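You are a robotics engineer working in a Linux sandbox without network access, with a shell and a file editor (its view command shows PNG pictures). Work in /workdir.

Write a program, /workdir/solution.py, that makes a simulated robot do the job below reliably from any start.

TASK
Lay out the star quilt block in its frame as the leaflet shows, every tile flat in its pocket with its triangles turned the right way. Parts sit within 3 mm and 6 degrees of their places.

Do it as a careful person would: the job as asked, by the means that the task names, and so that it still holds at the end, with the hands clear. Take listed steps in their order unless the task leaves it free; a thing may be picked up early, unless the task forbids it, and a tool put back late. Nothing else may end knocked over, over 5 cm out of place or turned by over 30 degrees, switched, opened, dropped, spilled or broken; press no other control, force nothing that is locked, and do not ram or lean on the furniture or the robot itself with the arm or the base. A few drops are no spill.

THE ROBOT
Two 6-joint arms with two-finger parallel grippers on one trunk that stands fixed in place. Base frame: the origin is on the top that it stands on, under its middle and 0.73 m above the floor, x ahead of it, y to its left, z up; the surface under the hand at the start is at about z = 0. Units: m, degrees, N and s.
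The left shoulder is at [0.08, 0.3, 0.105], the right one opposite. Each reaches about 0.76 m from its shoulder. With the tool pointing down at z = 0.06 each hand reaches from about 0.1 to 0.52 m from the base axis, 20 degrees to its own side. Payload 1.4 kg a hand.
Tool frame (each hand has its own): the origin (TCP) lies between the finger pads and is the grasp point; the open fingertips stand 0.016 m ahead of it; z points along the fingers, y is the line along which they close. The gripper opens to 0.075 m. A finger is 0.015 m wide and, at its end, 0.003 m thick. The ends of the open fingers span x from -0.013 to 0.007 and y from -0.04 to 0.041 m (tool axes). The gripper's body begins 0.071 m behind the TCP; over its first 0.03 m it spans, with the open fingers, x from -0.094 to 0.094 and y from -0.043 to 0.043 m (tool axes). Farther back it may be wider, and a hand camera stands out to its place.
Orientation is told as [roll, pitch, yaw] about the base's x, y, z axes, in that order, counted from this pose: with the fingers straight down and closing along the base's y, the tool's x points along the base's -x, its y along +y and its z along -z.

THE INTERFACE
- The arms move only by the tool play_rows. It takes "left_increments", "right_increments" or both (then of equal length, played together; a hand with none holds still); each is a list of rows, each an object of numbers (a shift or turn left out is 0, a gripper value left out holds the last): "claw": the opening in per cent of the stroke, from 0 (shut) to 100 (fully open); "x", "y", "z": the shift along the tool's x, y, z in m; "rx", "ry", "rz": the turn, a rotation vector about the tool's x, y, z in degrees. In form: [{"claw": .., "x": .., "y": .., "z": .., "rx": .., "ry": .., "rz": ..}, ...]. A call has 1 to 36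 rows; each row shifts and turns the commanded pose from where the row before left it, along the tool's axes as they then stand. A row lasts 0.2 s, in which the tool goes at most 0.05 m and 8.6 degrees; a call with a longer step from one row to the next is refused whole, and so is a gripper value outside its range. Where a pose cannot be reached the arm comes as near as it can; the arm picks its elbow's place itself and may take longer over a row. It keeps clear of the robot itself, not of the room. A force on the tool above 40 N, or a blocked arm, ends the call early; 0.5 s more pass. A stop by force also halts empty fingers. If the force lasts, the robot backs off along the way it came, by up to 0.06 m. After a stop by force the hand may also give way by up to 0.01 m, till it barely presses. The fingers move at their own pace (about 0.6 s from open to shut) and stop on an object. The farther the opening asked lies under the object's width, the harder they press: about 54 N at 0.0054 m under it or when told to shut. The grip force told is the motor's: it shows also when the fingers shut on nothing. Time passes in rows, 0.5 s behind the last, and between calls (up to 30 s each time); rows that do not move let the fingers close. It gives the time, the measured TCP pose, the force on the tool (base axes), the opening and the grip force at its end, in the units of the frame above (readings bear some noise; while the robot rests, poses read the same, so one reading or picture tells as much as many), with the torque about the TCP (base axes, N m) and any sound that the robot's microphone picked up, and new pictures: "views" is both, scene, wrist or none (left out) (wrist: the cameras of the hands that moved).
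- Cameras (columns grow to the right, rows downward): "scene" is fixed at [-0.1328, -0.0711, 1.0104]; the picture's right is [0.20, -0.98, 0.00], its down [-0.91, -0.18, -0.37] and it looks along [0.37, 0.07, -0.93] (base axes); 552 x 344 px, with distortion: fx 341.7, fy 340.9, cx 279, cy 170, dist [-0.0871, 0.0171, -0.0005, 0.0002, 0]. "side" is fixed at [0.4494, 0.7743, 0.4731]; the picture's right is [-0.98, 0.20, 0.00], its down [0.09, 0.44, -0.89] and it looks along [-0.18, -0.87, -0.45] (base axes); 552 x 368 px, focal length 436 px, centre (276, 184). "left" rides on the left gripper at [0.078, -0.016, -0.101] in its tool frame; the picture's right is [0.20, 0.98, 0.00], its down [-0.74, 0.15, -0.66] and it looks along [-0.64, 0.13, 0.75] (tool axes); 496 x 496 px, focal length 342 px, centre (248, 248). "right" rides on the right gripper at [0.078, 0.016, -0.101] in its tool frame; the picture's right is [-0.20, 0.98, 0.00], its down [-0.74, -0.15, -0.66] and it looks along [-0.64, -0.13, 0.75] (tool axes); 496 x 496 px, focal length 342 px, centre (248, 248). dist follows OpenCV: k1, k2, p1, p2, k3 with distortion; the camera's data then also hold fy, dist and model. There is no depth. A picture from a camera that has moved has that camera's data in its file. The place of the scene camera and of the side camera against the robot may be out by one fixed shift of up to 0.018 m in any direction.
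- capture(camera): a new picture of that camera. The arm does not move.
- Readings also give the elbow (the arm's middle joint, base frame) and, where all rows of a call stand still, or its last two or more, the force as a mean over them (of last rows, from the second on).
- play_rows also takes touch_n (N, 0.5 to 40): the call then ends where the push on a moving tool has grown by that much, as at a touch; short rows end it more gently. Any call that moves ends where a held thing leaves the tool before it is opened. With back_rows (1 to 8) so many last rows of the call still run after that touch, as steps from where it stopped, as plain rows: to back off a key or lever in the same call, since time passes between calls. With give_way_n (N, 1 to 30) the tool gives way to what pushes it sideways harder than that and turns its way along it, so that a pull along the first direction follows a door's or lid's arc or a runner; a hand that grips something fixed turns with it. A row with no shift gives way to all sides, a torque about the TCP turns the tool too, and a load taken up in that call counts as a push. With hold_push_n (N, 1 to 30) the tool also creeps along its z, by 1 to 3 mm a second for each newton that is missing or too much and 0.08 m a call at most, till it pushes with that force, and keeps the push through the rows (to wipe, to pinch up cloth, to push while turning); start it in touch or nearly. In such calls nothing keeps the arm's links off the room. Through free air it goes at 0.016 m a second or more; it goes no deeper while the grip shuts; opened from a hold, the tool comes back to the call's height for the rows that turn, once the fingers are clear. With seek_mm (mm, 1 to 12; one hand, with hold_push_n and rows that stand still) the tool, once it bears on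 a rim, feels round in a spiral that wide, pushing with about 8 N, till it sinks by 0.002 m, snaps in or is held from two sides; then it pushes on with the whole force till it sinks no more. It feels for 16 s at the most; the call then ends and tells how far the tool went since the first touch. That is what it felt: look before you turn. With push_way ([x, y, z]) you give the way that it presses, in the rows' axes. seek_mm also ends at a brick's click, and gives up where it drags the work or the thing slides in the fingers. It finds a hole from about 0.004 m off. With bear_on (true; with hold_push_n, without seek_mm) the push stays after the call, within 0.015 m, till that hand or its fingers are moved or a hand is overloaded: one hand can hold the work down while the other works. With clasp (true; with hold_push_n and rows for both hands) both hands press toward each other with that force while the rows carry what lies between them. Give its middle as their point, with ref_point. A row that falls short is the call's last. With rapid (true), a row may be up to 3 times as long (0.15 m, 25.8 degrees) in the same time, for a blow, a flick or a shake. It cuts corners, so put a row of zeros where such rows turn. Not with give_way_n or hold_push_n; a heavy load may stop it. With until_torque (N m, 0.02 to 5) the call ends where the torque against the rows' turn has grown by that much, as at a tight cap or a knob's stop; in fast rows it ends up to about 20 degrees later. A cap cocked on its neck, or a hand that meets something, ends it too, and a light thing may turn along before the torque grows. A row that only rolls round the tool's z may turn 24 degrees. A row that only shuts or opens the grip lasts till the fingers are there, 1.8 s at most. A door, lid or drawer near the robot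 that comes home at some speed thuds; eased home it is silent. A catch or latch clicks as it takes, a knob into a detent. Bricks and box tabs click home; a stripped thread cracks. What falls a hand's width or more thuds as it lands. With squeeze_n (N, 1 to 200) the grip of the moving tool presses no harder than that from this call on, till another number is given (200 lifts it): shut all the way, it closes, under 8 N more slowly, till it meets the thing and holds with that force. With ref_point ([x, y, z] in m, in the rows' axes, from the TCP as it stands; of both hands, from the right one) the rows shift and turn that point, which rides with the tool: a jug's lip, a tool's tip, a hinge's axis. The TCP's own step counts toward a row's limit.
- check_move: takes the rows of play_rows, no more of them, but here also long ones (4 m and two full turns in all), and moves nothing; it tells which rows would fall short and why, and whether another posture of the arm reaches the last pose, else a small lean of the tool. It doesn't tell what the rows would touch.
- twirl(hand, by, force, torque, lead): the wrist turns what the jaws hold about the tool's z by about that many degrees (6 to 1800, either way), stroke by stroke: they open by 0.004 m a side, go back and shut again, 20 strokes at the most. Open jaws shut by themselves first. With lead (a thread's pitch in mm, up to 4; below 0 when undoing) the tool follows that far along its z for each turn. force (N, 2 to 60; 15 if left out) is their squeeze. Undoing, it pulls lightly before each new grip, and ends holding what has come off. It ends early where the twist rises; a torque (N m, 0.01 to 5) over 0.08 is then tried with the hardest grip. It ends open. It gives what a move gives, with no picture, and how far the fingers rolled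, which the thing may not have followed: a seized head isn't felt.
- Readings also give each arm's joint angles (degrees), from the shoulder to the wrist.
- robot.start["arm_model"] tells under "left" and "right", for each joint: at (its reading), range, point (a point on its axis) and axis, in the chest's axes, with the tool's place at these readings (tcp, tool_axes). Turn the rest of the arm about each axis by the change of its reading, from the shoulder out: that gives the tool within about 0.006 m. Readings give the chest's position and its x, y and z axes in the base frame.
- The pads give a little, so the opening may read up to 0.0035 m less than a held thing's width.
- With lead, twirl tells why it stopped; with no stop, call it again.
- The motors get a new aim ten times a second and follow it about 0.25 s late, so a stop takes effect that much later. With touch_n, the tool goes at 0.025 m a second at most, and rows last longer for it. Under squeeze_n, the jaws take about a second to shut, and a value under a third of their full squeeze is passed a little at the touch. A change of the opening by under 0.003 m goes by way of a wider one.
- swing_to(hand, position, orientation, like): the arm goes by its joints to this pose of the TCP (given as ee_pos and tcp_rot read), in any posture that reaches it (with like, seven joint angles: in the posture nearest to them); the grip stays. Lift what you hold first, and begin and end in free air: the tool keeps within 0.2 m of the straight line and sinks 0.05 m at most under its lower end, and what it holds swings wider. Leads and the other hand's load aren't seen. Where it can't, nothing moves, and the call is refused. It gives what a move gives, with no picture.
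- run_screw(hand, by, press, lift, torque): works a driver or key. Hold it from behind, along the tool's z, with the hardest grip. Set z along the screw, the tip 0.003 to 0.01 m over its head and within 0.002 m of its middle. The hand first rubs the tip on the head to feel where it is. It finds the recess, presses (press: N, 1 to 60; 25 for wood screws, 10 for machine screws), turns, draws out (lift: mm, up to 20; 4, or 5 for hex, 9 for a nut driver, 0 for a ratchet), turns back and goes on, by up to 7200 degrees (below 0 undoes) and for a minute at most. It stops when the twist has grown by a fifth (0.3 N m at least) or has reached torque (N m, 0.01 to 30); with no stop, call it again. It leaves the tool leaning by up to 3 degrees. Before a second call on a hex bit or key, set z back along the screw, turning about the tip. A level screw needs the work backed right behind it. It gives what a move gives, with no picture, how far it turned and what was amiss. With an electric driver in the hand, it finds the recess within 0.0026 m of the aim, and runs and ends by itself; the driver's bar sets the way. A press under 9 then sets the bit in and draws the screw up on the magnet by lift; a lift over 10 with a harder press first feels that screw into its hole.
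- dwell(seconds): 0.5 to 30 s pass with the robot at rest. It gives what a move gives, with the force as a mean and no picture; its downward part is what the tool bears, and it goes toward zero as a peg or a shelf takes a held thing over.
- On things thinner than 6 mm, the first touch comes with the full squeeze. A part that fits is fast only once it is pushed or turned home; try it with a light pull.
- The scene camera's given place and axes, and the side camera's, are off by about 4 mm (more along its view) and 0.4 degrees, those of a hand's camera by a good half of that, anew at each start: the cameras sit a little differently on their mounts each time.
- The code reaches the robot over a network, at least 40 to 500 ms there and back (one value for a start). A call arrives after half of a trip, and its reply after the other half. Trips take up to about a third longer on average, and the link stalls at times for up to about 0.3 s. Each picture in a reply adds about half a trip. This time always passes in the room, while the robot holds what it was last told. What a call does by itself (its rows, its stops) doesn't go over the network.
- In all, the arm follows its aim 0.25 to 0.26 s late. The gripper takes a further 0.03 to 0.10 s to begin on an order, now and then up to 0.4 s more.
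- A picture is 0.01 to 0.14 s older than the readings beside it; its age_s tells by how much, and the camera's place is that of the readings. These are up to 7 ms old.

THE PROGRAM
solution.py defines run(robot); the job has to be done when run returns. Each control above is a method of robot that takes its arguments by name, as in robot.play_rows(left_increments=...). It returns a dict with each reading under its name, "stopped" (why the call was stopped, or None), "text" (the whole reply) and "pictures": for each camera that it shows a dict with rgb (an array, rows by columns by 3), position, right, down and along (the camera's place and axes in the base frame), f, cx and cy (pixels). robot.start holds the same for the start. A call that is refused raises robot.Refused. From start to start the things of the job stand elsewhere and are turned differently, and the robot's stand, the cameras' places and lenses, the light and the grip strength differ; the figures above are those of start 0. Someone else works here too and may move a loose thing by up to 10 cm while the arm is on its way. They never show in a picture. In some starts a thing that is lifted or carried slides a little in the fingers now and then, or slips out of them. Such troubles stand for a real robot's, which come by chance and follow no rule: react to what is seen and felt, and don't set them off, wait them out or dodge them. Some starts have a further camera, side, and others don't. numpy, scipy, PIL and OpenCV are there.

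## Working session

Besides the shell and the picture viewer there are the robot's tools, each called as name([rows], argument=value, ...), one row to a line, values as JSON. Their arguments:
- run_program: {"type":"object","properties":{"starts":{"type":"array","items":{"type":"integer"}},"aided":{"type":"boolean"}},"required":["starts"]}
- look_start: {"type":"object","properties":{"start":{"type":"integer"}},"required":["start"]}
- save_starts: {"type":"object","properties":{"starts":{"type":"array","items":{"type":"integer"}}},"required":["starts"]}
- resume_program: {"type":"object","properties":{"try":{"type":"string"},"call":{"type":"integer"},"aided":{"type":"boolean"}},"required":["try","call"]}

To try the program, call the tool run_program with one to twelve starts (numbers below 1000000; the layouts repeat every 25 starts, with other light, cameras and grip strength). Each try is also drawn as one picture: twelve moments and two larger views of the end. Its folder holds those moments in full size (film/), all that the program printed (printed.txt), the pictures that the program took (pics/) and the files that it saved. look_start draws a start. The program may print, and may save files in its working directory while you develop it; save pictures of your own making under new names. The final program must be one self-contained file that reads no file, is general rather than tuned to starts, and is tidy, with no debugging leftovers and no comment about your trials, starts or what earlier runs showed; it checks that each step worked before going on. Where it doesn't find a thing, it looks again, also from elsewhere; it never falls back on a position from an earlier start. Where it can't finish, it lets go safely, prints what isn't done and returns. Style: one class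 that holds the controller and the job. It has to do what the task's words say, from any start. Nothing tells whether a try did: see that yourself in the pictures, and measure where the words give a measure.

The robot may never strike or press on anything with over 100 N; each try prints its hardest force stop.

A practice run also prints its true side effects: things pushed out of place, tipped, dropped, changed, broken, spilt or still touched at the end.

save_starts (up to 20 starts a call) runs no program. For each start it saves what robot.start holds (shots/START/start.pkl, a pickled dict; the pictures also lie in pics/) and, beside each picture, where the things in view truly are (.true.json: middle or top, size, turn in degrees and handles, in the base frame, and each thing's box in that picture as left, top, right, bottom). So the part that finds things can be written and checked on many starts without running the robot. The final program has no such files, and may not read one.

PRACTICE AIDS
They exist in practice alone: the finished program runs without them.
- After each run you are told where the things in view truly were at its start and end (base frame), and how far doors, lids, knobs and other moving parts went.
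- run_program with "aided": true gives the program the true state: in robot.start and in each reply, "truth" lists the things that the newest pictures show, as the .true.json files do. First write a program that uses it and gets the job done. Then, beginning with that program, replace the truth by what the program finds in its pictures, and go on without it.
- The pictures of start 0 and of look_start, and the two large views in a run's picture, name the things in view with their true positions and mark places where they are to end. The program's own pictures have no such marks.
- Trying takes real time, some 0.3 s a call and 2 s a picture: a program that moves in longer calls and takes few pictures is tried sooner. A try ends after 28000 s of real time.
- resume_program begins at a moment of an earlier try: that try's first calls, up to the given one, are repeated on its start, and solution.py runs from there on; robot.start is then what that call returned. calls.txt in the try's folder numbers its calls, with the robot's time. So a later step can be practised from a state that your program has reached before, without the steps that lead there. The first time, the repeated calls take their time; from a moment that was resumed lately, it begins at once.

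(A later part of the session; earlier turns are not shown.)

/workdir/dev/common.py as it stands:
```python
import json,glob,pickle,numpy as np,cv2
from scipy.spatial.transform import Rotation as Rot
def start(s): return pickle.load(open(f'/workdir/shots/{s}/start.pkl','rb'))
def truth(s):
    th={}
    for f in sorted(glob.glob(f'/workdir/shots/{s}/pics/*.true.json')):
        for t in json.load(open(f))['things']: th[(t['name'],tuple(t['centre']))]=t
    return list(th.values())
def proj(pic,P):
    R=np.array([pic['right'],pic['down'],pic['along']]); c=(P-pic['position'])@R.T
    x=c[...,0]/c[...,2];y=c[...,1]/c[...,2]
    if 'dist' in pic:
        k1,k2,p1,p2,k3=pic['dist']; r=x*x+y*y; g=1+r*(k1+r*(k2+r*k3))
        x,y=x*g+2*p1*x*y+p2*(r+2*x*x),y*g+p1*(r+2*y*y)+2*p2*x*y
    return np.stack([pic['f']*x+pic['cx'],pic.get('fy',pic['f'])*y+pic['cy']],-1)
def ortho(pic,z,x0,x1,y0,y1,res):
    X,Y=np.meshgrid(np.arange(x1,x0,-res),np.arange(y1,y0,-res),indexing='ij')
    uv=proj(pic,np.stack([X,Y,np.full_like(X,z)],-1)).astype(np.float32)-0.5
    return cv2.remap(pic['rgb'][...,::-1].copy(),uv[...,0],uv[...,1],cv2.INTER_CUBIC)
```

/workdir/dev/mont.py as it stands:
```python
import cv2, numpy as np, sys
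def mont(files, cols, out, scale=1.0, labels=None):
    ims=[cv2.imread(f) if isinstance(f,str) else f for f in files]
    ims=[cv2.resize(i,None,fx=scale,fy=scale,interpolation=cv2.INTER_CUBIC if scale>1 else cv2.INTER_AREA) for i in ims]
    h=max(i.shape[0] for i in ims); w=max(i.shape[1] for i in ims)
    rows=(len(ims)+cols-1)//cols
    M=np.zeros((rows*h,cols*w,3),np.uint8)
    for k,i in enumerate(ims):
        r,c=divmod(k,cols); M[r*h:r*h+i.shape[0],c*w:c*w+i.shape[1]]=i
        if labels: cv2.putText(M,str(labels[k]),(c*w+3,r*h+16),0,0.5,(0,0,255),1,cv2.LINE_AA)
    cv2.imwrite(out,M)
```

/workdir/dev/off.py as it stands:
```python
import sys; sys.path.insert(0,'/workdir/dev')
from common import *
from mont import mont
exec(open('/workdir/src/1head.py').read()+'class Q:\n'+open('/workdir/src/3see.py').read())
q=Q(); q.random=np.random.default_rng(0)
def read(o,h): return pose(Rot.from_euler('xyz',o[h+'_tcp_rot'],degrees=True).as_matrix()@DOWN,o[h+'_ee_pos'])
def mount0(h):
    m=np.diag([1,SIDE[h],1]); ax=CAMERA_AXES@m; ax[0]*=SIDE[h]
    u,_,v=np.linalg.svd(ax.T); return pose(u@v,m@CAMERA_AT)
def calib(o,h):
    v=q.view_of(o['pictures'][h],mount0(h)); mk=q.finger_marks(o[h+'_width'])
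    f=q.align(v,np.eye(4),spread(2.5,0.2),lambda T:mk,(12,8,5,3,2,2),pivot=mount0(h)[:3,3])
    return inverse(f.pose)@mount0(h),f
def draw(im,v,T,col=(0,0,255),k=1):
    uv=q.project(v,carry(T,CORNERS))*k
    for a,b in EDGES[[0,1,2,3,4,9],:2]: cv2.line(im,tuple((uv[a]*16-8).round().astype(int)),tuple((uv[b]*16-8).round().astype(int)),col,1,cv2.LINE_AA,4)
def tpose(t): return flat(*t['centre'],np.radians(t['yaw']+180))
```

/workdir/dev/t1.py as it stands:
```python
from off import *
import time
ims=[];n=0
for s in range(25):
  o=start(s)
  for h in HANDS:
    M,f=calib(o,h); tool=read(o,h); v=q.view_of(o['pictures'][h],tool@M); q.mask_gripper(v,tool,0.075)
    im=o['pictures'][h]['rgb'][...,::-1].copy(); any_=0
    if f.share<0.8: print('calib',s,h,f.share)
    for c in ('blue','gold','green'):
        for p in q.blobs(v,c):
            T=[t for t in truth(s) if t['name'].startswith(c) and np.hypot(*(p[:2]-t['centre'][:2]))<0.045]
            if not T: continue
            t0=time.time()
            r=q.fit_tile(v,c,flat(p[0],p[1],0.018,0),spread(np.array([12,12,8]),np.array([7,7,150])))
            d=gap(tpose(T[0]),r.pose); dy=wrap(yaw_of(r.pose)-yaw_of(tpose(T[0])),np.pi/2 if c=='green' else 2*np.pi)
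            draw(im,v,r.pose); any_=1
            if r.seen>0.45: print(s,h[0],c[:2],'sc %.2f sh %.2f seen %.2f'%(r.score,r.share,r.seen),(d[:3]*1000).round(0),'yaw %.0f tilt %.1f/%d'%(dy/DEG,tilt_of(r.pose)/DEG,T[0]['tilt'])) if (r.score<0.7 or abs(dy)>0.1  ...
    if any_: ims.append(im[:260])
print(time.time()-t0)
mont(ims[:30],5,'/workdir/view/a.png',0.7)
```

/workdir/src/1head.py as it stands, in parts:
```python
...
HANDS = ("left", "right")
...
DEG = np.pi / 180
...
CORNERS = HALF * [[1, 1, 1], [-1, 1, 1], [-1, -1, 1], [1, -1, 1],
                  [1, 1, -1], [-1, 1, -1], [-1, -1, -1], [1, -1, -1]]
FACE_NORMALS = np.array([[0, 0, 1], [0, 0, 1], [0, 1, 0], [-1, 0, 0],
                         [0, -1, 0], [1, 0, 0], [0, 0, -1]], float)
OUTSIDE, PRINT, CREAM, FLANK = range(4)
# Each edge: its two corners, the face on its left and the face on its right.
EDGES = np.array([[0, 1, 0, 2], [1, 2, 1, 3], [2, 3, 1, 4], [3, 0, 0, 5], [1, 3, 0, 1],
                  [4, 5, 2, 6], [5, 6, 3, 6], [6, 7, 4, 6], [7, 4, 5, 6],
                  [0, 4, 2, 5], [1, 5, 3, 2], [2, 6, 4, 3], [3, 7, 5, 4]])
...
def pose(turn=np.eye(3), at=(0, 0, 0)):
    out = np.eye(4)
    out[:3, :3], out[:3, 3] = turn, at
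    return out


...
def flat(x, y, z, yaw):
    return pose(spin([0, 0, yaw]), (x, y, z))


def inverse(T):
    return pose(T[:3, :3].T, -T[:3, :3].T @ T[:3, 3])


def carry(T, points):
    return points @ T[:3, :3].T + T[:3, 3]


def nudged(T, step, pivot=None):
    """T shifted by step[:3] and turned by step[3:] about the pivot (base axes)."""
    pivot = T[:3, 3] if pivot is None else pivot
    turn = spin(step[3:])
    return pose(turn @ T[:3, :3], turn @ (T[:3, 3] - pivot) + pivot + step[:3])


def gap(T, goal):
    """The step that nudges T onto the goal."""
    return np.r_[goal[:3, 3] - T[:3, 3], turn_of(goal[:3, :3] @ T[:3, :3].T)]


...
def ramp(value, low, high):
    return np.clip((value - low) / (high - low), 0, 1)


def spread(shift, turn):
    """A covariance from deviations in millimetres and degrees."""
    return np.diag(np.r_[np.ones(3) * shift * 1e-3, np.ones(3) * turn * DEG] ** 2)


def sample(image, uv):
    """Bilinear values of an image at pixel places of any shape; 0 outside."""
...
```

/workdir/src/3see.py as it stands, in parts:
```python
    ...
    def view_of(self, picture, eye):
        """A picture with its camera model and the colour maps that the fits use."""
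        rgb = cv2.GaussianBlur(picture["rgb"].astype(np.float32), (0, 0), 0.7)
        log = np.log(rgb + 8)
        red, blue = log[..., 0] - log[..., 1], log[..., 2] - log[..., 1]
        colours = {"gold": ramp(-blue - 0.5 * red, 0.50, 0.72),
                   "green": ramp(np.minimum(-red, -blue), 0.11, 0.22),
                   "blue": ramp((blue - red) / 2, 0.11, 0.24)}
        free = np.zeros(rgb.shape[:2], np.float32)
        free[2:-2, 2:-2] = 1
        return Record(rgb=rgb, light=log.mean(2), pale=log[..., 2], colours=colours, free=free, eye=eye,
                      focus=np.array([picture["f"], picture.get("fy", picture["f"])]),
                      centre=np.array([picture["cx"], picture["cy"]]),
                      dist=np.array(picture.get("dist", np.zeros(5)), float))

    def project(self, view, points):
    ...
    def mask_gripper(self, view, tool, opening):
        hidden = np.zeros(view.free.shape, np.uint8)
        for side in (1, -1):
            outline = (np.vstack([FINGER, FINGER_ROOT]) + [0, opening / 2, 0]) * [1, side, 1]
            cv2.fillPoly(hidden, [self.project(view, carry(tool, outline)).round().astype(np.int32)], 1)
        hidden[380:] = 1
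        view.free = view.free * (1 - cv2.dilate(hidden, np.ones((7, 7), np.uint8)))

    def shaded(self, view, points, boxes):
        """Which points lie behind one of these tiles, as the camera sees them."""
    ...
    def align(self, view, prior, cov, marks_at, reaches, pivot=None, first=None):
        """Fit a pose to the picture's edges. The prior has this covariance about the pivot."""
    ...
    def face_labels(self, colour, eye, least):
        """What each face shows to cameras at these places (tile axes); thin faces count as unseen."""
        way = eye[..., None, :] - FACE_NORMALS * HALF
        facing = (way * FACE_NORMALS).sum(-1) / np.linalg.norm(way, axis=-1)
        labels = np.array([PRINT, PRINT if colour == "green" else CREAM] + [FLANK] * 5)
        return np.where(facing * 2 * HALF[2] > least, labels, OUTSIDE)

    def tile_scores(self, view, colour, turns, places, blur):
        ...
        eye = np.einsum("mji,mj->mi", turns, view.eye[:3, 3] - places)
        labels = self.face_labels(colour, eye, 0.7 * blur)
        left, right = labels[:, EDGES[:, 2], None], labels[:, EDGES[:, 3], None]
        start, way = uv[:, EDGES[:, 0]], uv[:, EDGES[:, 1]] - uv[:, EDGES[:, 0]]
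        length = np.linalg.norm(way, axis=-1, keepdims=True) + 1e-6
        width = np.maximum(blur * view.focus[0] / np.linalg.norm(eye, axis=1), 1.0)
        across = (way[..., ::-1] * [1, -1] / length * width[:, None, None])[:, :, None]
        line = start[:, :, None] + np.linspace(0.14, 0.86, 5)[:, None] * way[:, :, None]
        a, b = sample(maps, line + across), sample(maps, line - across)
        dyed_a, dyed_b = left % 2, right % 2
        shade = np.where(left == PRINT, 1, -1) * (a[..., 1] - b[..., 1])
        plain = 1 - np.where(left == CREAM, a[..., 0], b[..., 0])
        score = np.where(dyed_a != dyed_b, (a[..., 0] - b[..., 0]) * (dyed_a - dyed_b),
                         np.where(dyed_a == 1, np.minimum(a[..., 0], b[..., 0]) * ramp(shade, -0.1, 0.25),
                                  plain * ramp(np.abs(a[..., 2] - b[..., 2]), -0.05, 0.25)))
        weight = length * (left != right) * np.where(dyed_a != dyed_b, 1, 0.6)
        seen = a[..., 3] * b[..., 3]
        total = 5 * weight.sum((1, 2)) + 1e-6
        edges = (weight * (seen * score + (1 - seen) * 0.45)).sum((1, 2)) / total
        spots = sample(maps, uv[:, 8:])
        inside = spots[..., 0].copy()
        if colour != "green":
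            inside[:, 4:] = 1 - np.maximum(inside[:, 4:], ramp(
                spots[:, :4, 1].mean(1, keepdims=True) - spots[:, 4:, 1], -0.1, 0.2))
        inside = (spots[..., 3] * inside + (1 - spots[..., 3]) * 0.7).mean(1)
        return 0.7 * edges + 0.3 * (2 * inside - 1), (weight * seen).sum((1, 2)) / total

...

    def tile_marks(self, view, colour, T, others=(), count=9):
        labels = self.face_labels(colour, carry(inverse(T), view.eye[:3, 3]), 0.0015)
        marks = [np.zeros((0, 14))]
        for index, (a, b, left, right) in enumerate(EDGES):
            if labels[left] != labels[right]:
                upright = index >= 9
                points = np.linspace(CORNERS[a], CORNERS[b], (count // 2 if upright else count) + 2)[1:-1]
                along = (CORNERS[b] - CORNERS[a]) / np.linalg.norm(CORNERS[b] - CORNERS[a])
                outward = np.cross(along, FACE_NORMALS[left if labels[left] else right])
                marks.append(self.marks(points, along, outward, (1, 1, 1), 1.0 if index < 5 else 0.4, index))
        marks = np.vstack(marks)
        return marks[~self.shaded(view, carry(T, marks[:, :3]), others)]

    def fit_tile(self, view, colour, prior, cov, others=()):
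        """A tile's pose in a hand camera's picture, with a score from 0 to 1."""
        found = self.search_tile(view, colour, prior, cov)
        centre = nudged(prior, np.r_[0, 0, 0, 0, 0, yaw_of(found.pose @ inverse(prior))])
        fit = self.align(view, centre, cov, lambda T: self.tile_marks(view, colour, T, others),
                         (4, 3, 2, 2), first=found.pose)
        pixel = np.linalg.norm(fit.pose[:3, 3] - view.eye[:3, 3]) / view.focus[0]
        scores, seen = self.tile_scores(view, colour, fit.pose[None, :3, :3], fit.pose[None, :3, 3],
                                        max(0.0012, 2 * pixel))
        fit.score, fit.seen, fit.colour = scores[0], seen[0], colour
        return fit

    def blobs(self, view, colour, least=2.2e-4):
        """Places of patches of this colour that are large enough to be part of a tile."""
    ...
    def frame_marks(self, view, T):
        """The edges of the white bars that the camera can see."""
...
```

View /workdir/view/a.png

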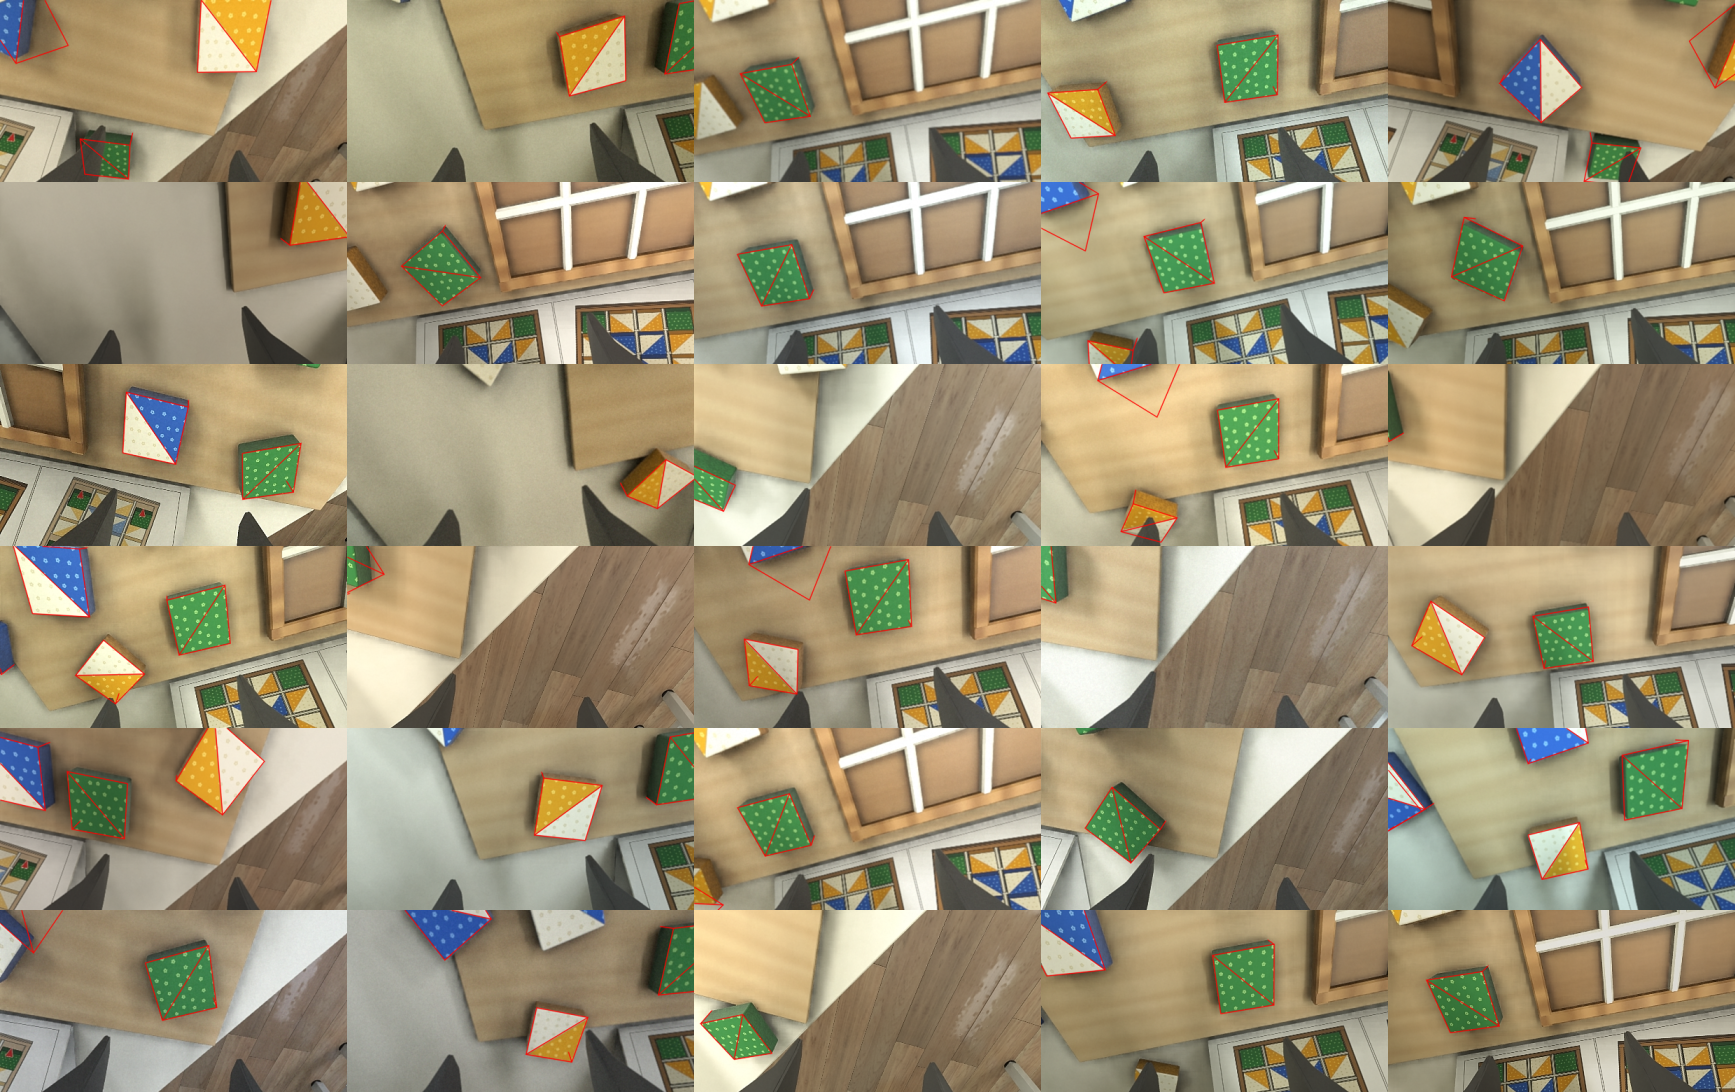

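```bash
cd /workdir/dev; cat > t2.py <<'E'
from off import *
ims=[]
for s,h,c in ((7,'right','green'),(4,'right','green'),(15,'right','green'),(19,'left','green'),(11,'right','gold'),(3,'left','blue')):
    o=start(s);M,f=calib(o,h); tool=read(o,h); v=q.view_of(o['pictures'][h],tool@M); q.mask_gripper(v,tool,0.075)
    p=[p for p in q.blobs(v,c) if p[0]<0.42]; p=p[0]
    r=q.fit_tile(v,c,flat(p[0],p[1],0.018,0),spread(np.array([12,12,8]),np.array([7,7,150])))
    im=cv2.resize(o['pictures'][h]['rgb'][...,::-1],None,fx=2,fy=2,interpolation=2); K=cv2.cvtColor(cv2.resize((v.colours[c]*255).astype(np.uint8),None,fx=2,fy=2),8)
    draw(K,v,r.pose,k=2); u,w=(q.project(v,r.pose[:3,3])*2).astype(int); w=max(w,140);u=max(u,140)
    ims+=[im[w-140:w+140,u-140:u+140],K[w-140:w+140,u-140:u+140]]
mont(ims,4,'/workdir/view/a.png',1.1)
E
python3 t2.py
```

```text
(no output)
```

View /workdir/view/a.png

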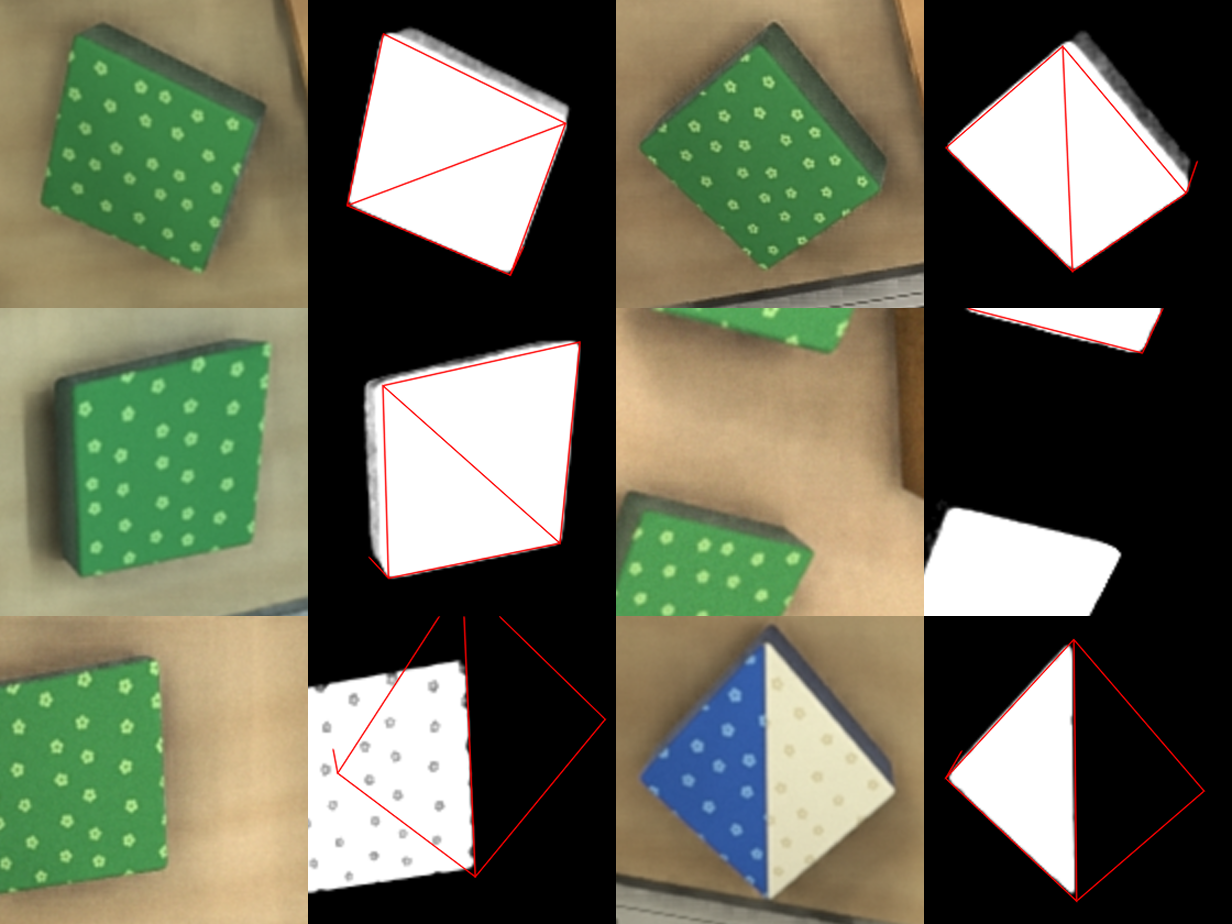

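```bash
cd /workdir; python3 - <<'E'
import re
p='src/1head.py'; s=open(p).read()
s=s.replace("OUTSIDE, PRINT, CREAM, FLANK = range(4)","OUTSIDE, FLANK, CREAM, PRINT = range(4)\n# The colour step from each print to its surroundings, chosen to be blind to the printed dots.\nFADE = {\"blue\": (0.5, 0, -1), \"gold\": (-1, -0.3, 0.35), \"green\": (0.5, -1, 0.3)}")
open(p,'w').write(s)
p='src/3see.py'; s=open(p).read()
s=s.replace('''ramp(-blue - 0.5 * red, 0.50, 0.72)''','''ramp(-blue - 0.5 * np.abs(red), 0.53, 0.73) * ramp(red, -0.05, 0.05)''')
s=s.replace("0.11, 0.22)","0.16, 0.30)").replace("0.11, 0.24)","0.15, 0.30)").replace("light=log.mean(2)","light=log.max(2)")
a=s.index("        a, b = sample(maps, line + across)"); b=s.index("        seen = a[..., 3] * b[..., 3]")
s=s[:a]+'''        across = across * np.where(left > right, 1, -1)[..., None]
        inner, outer = np.maximum(left, right), np.minimum(left, right)
        a, b = sample(maps, line + across), sample(maps, line - across)
        dye, shade = a[..., 0] - b[..., 0], a[..., 1] - b[..., 1]
        own = np.where(inner == PRINT, a[..., 0], 1 - a[..., 0])
        score = np.select([outer == FLANK, inner == PRINT, inner == CREAM],
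                          [own * ramp(shade, 0, 0.3), dye, own * ramp(np.abs(a[..., 2] - b[..., 2]), -0.03, 0.25)],
                          np.maximum(dye, ramp(-shade, 0, 0.3)))
        weight = length * (left != right) * np.array([0, 0.4, 0.7, 1])[inner]
'''+s[b:]
s=s.replace("spots[:, :4, 1].mean(1, keepdims=True) - spots[:, 4:, 1], -0.1, 0.2))","spots[:, :4, 1].mean(1, keepdims=True) - spots[:, 4:, 1], 0.0, 0.25))")
a=s.index("    def tile_marks"); b=s.index("    def fit_tile")
s=s[:a]+'''    def tile_marks(self, view, colour, T, others=(), count=14):
        labels = self.face_labels(colour, carry(inverse(T), view.eye[:3, 3]), 0.0006)
        marks = [np.zeros((0, 14))]
        for index, (a, b, left, right) in enumerate(EDGES):
            inner, outer = sorted((labels[left], labels[right]), reverse=True)
            if inner == outer:
                continue
            points = np.linspace(CORNERS[a], CORNERS[b], (count // 2 if index >= 9 else count) + 2)[1:-1]
            along = (CORNERS[b] - CORNERS[a]) / np.linalg.norm(CORNERS[b] - CORNERS[a])
            outward = np.cross(along, FACE_NORMALS[left] if labels[left] == inner else -FACE_NORMALS[right])
            known = outer == FLANK or (inner, outer) == (PRINT, OUTSIDE)
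            marks.append(self.marks(points, along, outward, FADE[colour] if inner == PRINT else (-1, -1, -1),
                                    0.3 if inner == FLANK else 0.7, -1 if known else index))
        marks = np.vstack(marks)
        return marks[~self.shaded(view, carry(T, marks[:, :3]), others)]

'''+s[b:]
open(p,'w').write(s)
E
cd dev; python3 t1.py | grep -v calib | awk '{ if ($9>0.7) print }' | cut -c1-80
cat > t3.py <<'E'
from off import *
from kin import Kin
import time
FY={0:0,2:-.1,3:.1,15:-.05,1:-.2,23:0}
out=[]
for s in FY:
    L=pickle.load(open(f'/workdir/runs/005_start{s}/log.pkl','rb')); F=flat(0.302,FY[s],0,0); TT=L[0][2]['truth']
    for h in HANDS:
        obs=[o for n,k,o in L[1:] if h in o.get('pictures',{})]
        M=max((calib(o,h) for o in obs[:6]),key=lambda r:r[1].support)[0]
        corr=np.eye(4)
        for o in obs[1:-1]:
            tool=read(o,h); v=q.view_of(o['pictures'][h],tool@M); q.mask_gripper(v,tool,0.075)
            best=None
            for tr in range(5):
                first=nudged(F,q.random.standard_normal(6)*[.006,.006,.005,.02,.02,.03]*(tr>0),tool[:3,3])
                f=q.align(v,F,spread(10,4),lambda T:q.frame_marks(v,T),(22,14,8,4,2,2),pivot=tool[:3,3],first=first)
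                if best is None or f.support>best.support: best=f
            true=F@inverse(best.pose)@tool; v.eye=true@M; tl=[]
            for t in TT:
                if t['tilt']==0 and sample(v.free,q.project(v,carry(tpose(t),CORNERS))).min()>0.9:
                    r=q.fit_tile(v,t['name'].split()[0],tpose(t),spread(6,3))
                    if r.share>0.8: tl.append((np.array(t['centre'])-F[:3,3],gap(tpose(t),r.pose),v.eye[:3,3]-F[:3,3],t['name']))
            out.append(dict(s=s,h=h,tool=tool,true=true,q=o[h+'_joint angles'],share=best.share,sup=best.support,tl=tl,cov=best.cov))
pickle.dump(out,open('t3.pkl','wb'))
for s in FY:
    for h in HANDS:
        E=np.array([gap(r['tool'],r['true']) for r in out if r['s']==s and r['h']==h and r['share']>0.6])*np.r_[[1000]*3,[1/DEG]*3]
        print(s,h,len(E),E.mean(0).round(1),E.std(0).round(1))
T=[t for r in out if r['share']>0.6 for t in r['tl']]
P=np.array([t[0] for t in T]);D=np.array([t[1] for t in T]);print(len(T),'mean',(D.mean(0)*1000).round(2),'sd',(D.std(0)*1000).round(2),'scale y',np.polyfit(P[:,1],D[:,1],1),'x',np.polyfit(P[:,0],D[:,0],1))
E
python3 t3.py
```

```text
0 l go sc 0.84 sh 0.85 seen 0.74 [ 1.  1. -4.] yaw -1 tilt 0.3/0
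0 r go sc 0.95 sh 0.89 seen 1.00 [ 2.  3. -1.] yaw 0 tilt 1.5/0
1 r gr sc 0.96 sh 0.91 seen 1.00 [-1. -1. -5.] yaw 1 tilt 0.9/0
2 r go sc 0.89 sh 0.92 seen 1.00 [ 1.  1. -7.] yaw 1 tilt 1.4/0
2 r gr sc 0.99 sh 0.94 seen 1.00 [ 1.  3. -4.] yaw 0 tilt 2.3/0
3 l bl sc 0.93 sh 0.79 seen 1.00 [-1.  1. -3.] yaw 0 tilt 0.6/0
3 l gr sc 0.71 sh 0.72 seen 0.78 [-9.  0.  5.] yaw 1 tilt 6.1/0
9 r go sc 0.60 sh 0.81 seen 0.77 [ 2.  1. -5.] yaw 1 tilt 13.3/16
0 left 18 [-0.3  2.4 -7.8  0.8  0.2  0.6] [1.5 1.2 0.6 0.2 0.1 0.1]
0 right 18 [ 3.5 -5.1 -6.5 -2.  -0.8 -0.5] [1.7 0.9 1.  0.2 0.1 0.1]
2 left 17 [ -6.  -14.9  -6.8  -1.3  -4.1  -0.1] [1.7 2.  1.  0.5 0.3 0.1]
2 right 18 [ 2.  -1.7 -6.1 -1.7 -1.2 -0.5] [1.5 0.9 0.8 0.2 0.2 0.2]
3 left 18 [-0.9 -1.8 -6.8 -0.1 -1.  -0.6] [0.7 1.6 1.  0.2 0.1 0.1]
3 right 18 [ -0.9  -0.9 -11.7  -0.7   0.1  -0.3] [1.3 0.8 2.3 0.3 0.1 0.2]
15 left 16 [ -0.2   7.6 -11.8   0.5   3.3  -1.9] [1.8 1.3 2.  0.6 0.2 0.3]
15 right 13 [ 4.2 -1.2 -9.3 -2.2  4.3 -1.8] [ 1.4 21.8  2.   0.3  0.1  0.3]
1 left 18 [ 1.4  3.6 -8.9  0.8  1.1  2.4] [1.1 0.7 0.6 0.1 0.1 0.1]
1 right 18 [-0.6  2.  -4.7 -0.  -1.9 -0.6] [1.2 1.1 0.8 0.2 0.1 0.2]
23 left 17 [ -0.7   7.9 -13.4   1.6   1.2   2.7] [1.4 1.8 1.4 0.2 0.3 0.2]
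23 right 17 [ 3.7 -7.8 -9.9 -2.5  0.4 -1.5] [1.7 2.2 1.  0.2 0.2 0.1]
157 mean [ 0.64 -0.2  -7.09 -0.36  0.84  1.71] sd [ 0.82  2.84  0.96 12.36  6.96  9.54] scale y [0.01053491 0.00020692] x [0.00031505 0.00063342]
```

```bash
cd /workdir; ls -R src dev | head -60; cat src/1head.py
```

```text
dev:
common.py
exphead.py
fing.py
geom.pkl
geom.py
kin.py
mont.py
off.py
t1.py
t2.py
t3.pkl
t3.py

src:
1head.py
3see.py
"""Lay out the star quilt block: blue pinwheel, gold points, green corners.

The scene camera gives the rough layout. Each hand camera is then fitted to the
known shapes (fingers, frame, tiles), which tells where the hand truly is, so
every grasp and every insertion is steered by sight and checked afterwards.
Poses are 4 x 4 matrices in the base frame, in metres and radians.
"""
from types import SimpleNamespace as Record

import cv2
import numpy as np
from scipy.spatial.transform import Rotation

HANDS = ("left", "right")
SIDE = {"left": 1, "right": -1}
DEG = np.pi / 180
DOWN = np.diag([-1.0, 1.0, -1.0])

# A tile's coloured corner is at (+x, +y) in its own axes.
HALF = np.array([0.022, 0.022, 0.010])
CORNERS = HALF * [[1, 1, 1], [-1, 1, 1], [-1, -1, 1], [1, -1, 1],
                  [1, 1, -1], [-1, 1, -1], [-1, -1, -1], [1, -1, -1]]
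FACE_NORMALS = np.array([[0, 0, 1], [0, 0, 1], [0, 1, 0], [-1, 0, 0],
                         [0, -1, 0], [1, 0, 0], [0, 0, -1]], float)
OUTSIDE, FLANK, CREAM, PRINT = range(4)
# The colour step from each print to its surroundings, chosen to be blind to the printed dots.
FADE = {"blue": (0.5, 0, -1), "gold": (-1, -0.3, 0.35), "green": (0.5, -1, 0.3)}
# Each edge: its two corners, the face on its left and the face on its right.
EDGES = np.array([[0, 1, 0, 2], [1, 2, 1, 3], [2, 3, 1, 4], [3, 0, 0, 5], [1, 3, 0, 1],
                  [4, 5, 2, 6], [5, 6, 3, 6], [6, 7, 4, 6], [7, 4, 5, 6],
                  [0, 4, 2, 5], [1, 5, 3, 2], [2, 6, 4, 3], [3, 7, 5, 4]])
SPOTS = np.array([[13, 13, 10], [15, -7, 10], [-7, 15, 10], [5, 5, 10],
                  [-13, -13, 10], [-15, 7, 10], [7, -15, 10], [-5, -5, 10]]) * 1e-3

# The frame, in its own axes: the origin lies on the table under its middle.
PITCH = 0.052
BOARD_TOP = 0.011
POCKET_FLOOR = 0.014
BAR = ((0.00358, 0.0197), (0.00257, 0.021))

# Hand cameras and the outline of one shut finger, in tool axes.
CAMERA_AT = np.array([0.0782, -0.0163, -0.1002])
CAMERA_AXES = np.array([[0.2030, 0.9792, 0.0], [-0.7386, 0.1531, -0.6565], [-0.6429, 0.1333, 0.7543]])
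FINGER = np.array([[6.6, 21.7, -46.3], [6.5, 7.2, -11.7], [6.4, 2.4, 15.7],
                   [5.4, 0.0, 15.5], [-7.1, 0.0, 14.9], [-45.2, 1.8, -29.9]]) * 1e-3
FINGER_ROOT = np.array([[-70, 2, -60], [7, 0, -66], [7, 26, -66]]) * 1e-3
STROKE = 0.075


def pose(turn=np.eye(3), at=(0, 0, 0)):
    out = np.eye(4)
    out[:3, :3], out[:3, 3] = turn, at
    return out


def spin(vector):
    return Rotation.from_rotvec(vector).as_matrix()


def turn_of(matrix):
    return Rotation.from_matrix(matrix[..., :3, :3]).as_rotvec()


def flat(x, y, z, yaw):
    return pose(spin([0, 0, yaw]), (x, y, z))


def inverse(T):
    return pose(T[:3, :3].T, -T[:3, :3].T @ T[:3, 3])


def carry(T, points):
    return points @ T[:3, :3].T + T[:3, 3]


def nudged(T, step, pivot=None):
    """T shifted by step[:3] and turned by step[3:] about the pivot (base axes)."""
    pivot = T[:3, 3] if pivot is None else pivot
    turn = spin(step[3:])
    return pose(turn @ T[:3, :3], turn @ (T[:3, 3] - pivot) + pivot + step[:3])


def gap(T, goal):
    """The step that nudges T onto the goal."""
    return np.r_[goal[:3, 3] - T[:3, 3], turn_of(goal[:3, :3] @ T[:3, :3].T)]


def yaw_of(T):
    return np.arctan2(T[1, 0] - T[0, 1], T[0, 0] + T[1, 1])


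def tilt_of(T):
    return np.arccos(np.clip(T[2, 2], -1, 1))


def wrap(angle, period=2 * np.pi):
    return (angle + period / 2) % period - period / 2


def ramp(value, low, high):
    return np.clip((value - low) / (high - low), 0, 1)


def spread(shift, turn):
    """A covariance from deviations in millimetres and degrees."""
    return np.diag(np.r_[np.ones(3) * shift * 1e-3, np.ones(3) * turn * DEG] ** 2)


def sample(image, uv):
    """Bilinear values of an image at pixel places of any shape; 0 outside."""
    points = np.clip(uv, -99, 9999).reshape(-1, 2).astype(np.float32) - 0.5
    count = len(points)
    points = np.pad(points, ((0, -count % 512 + 512 * (count == 0)), (0, 0))).reshape(-1, 512, 2)
    values = cv2.remap(image, points, None, cv2.INTER_LINEAR)
    return values.reshape((-1,) + image.shape[2:])[:count].reshape(uv.shape[:-1] + image.shape[2:])
```

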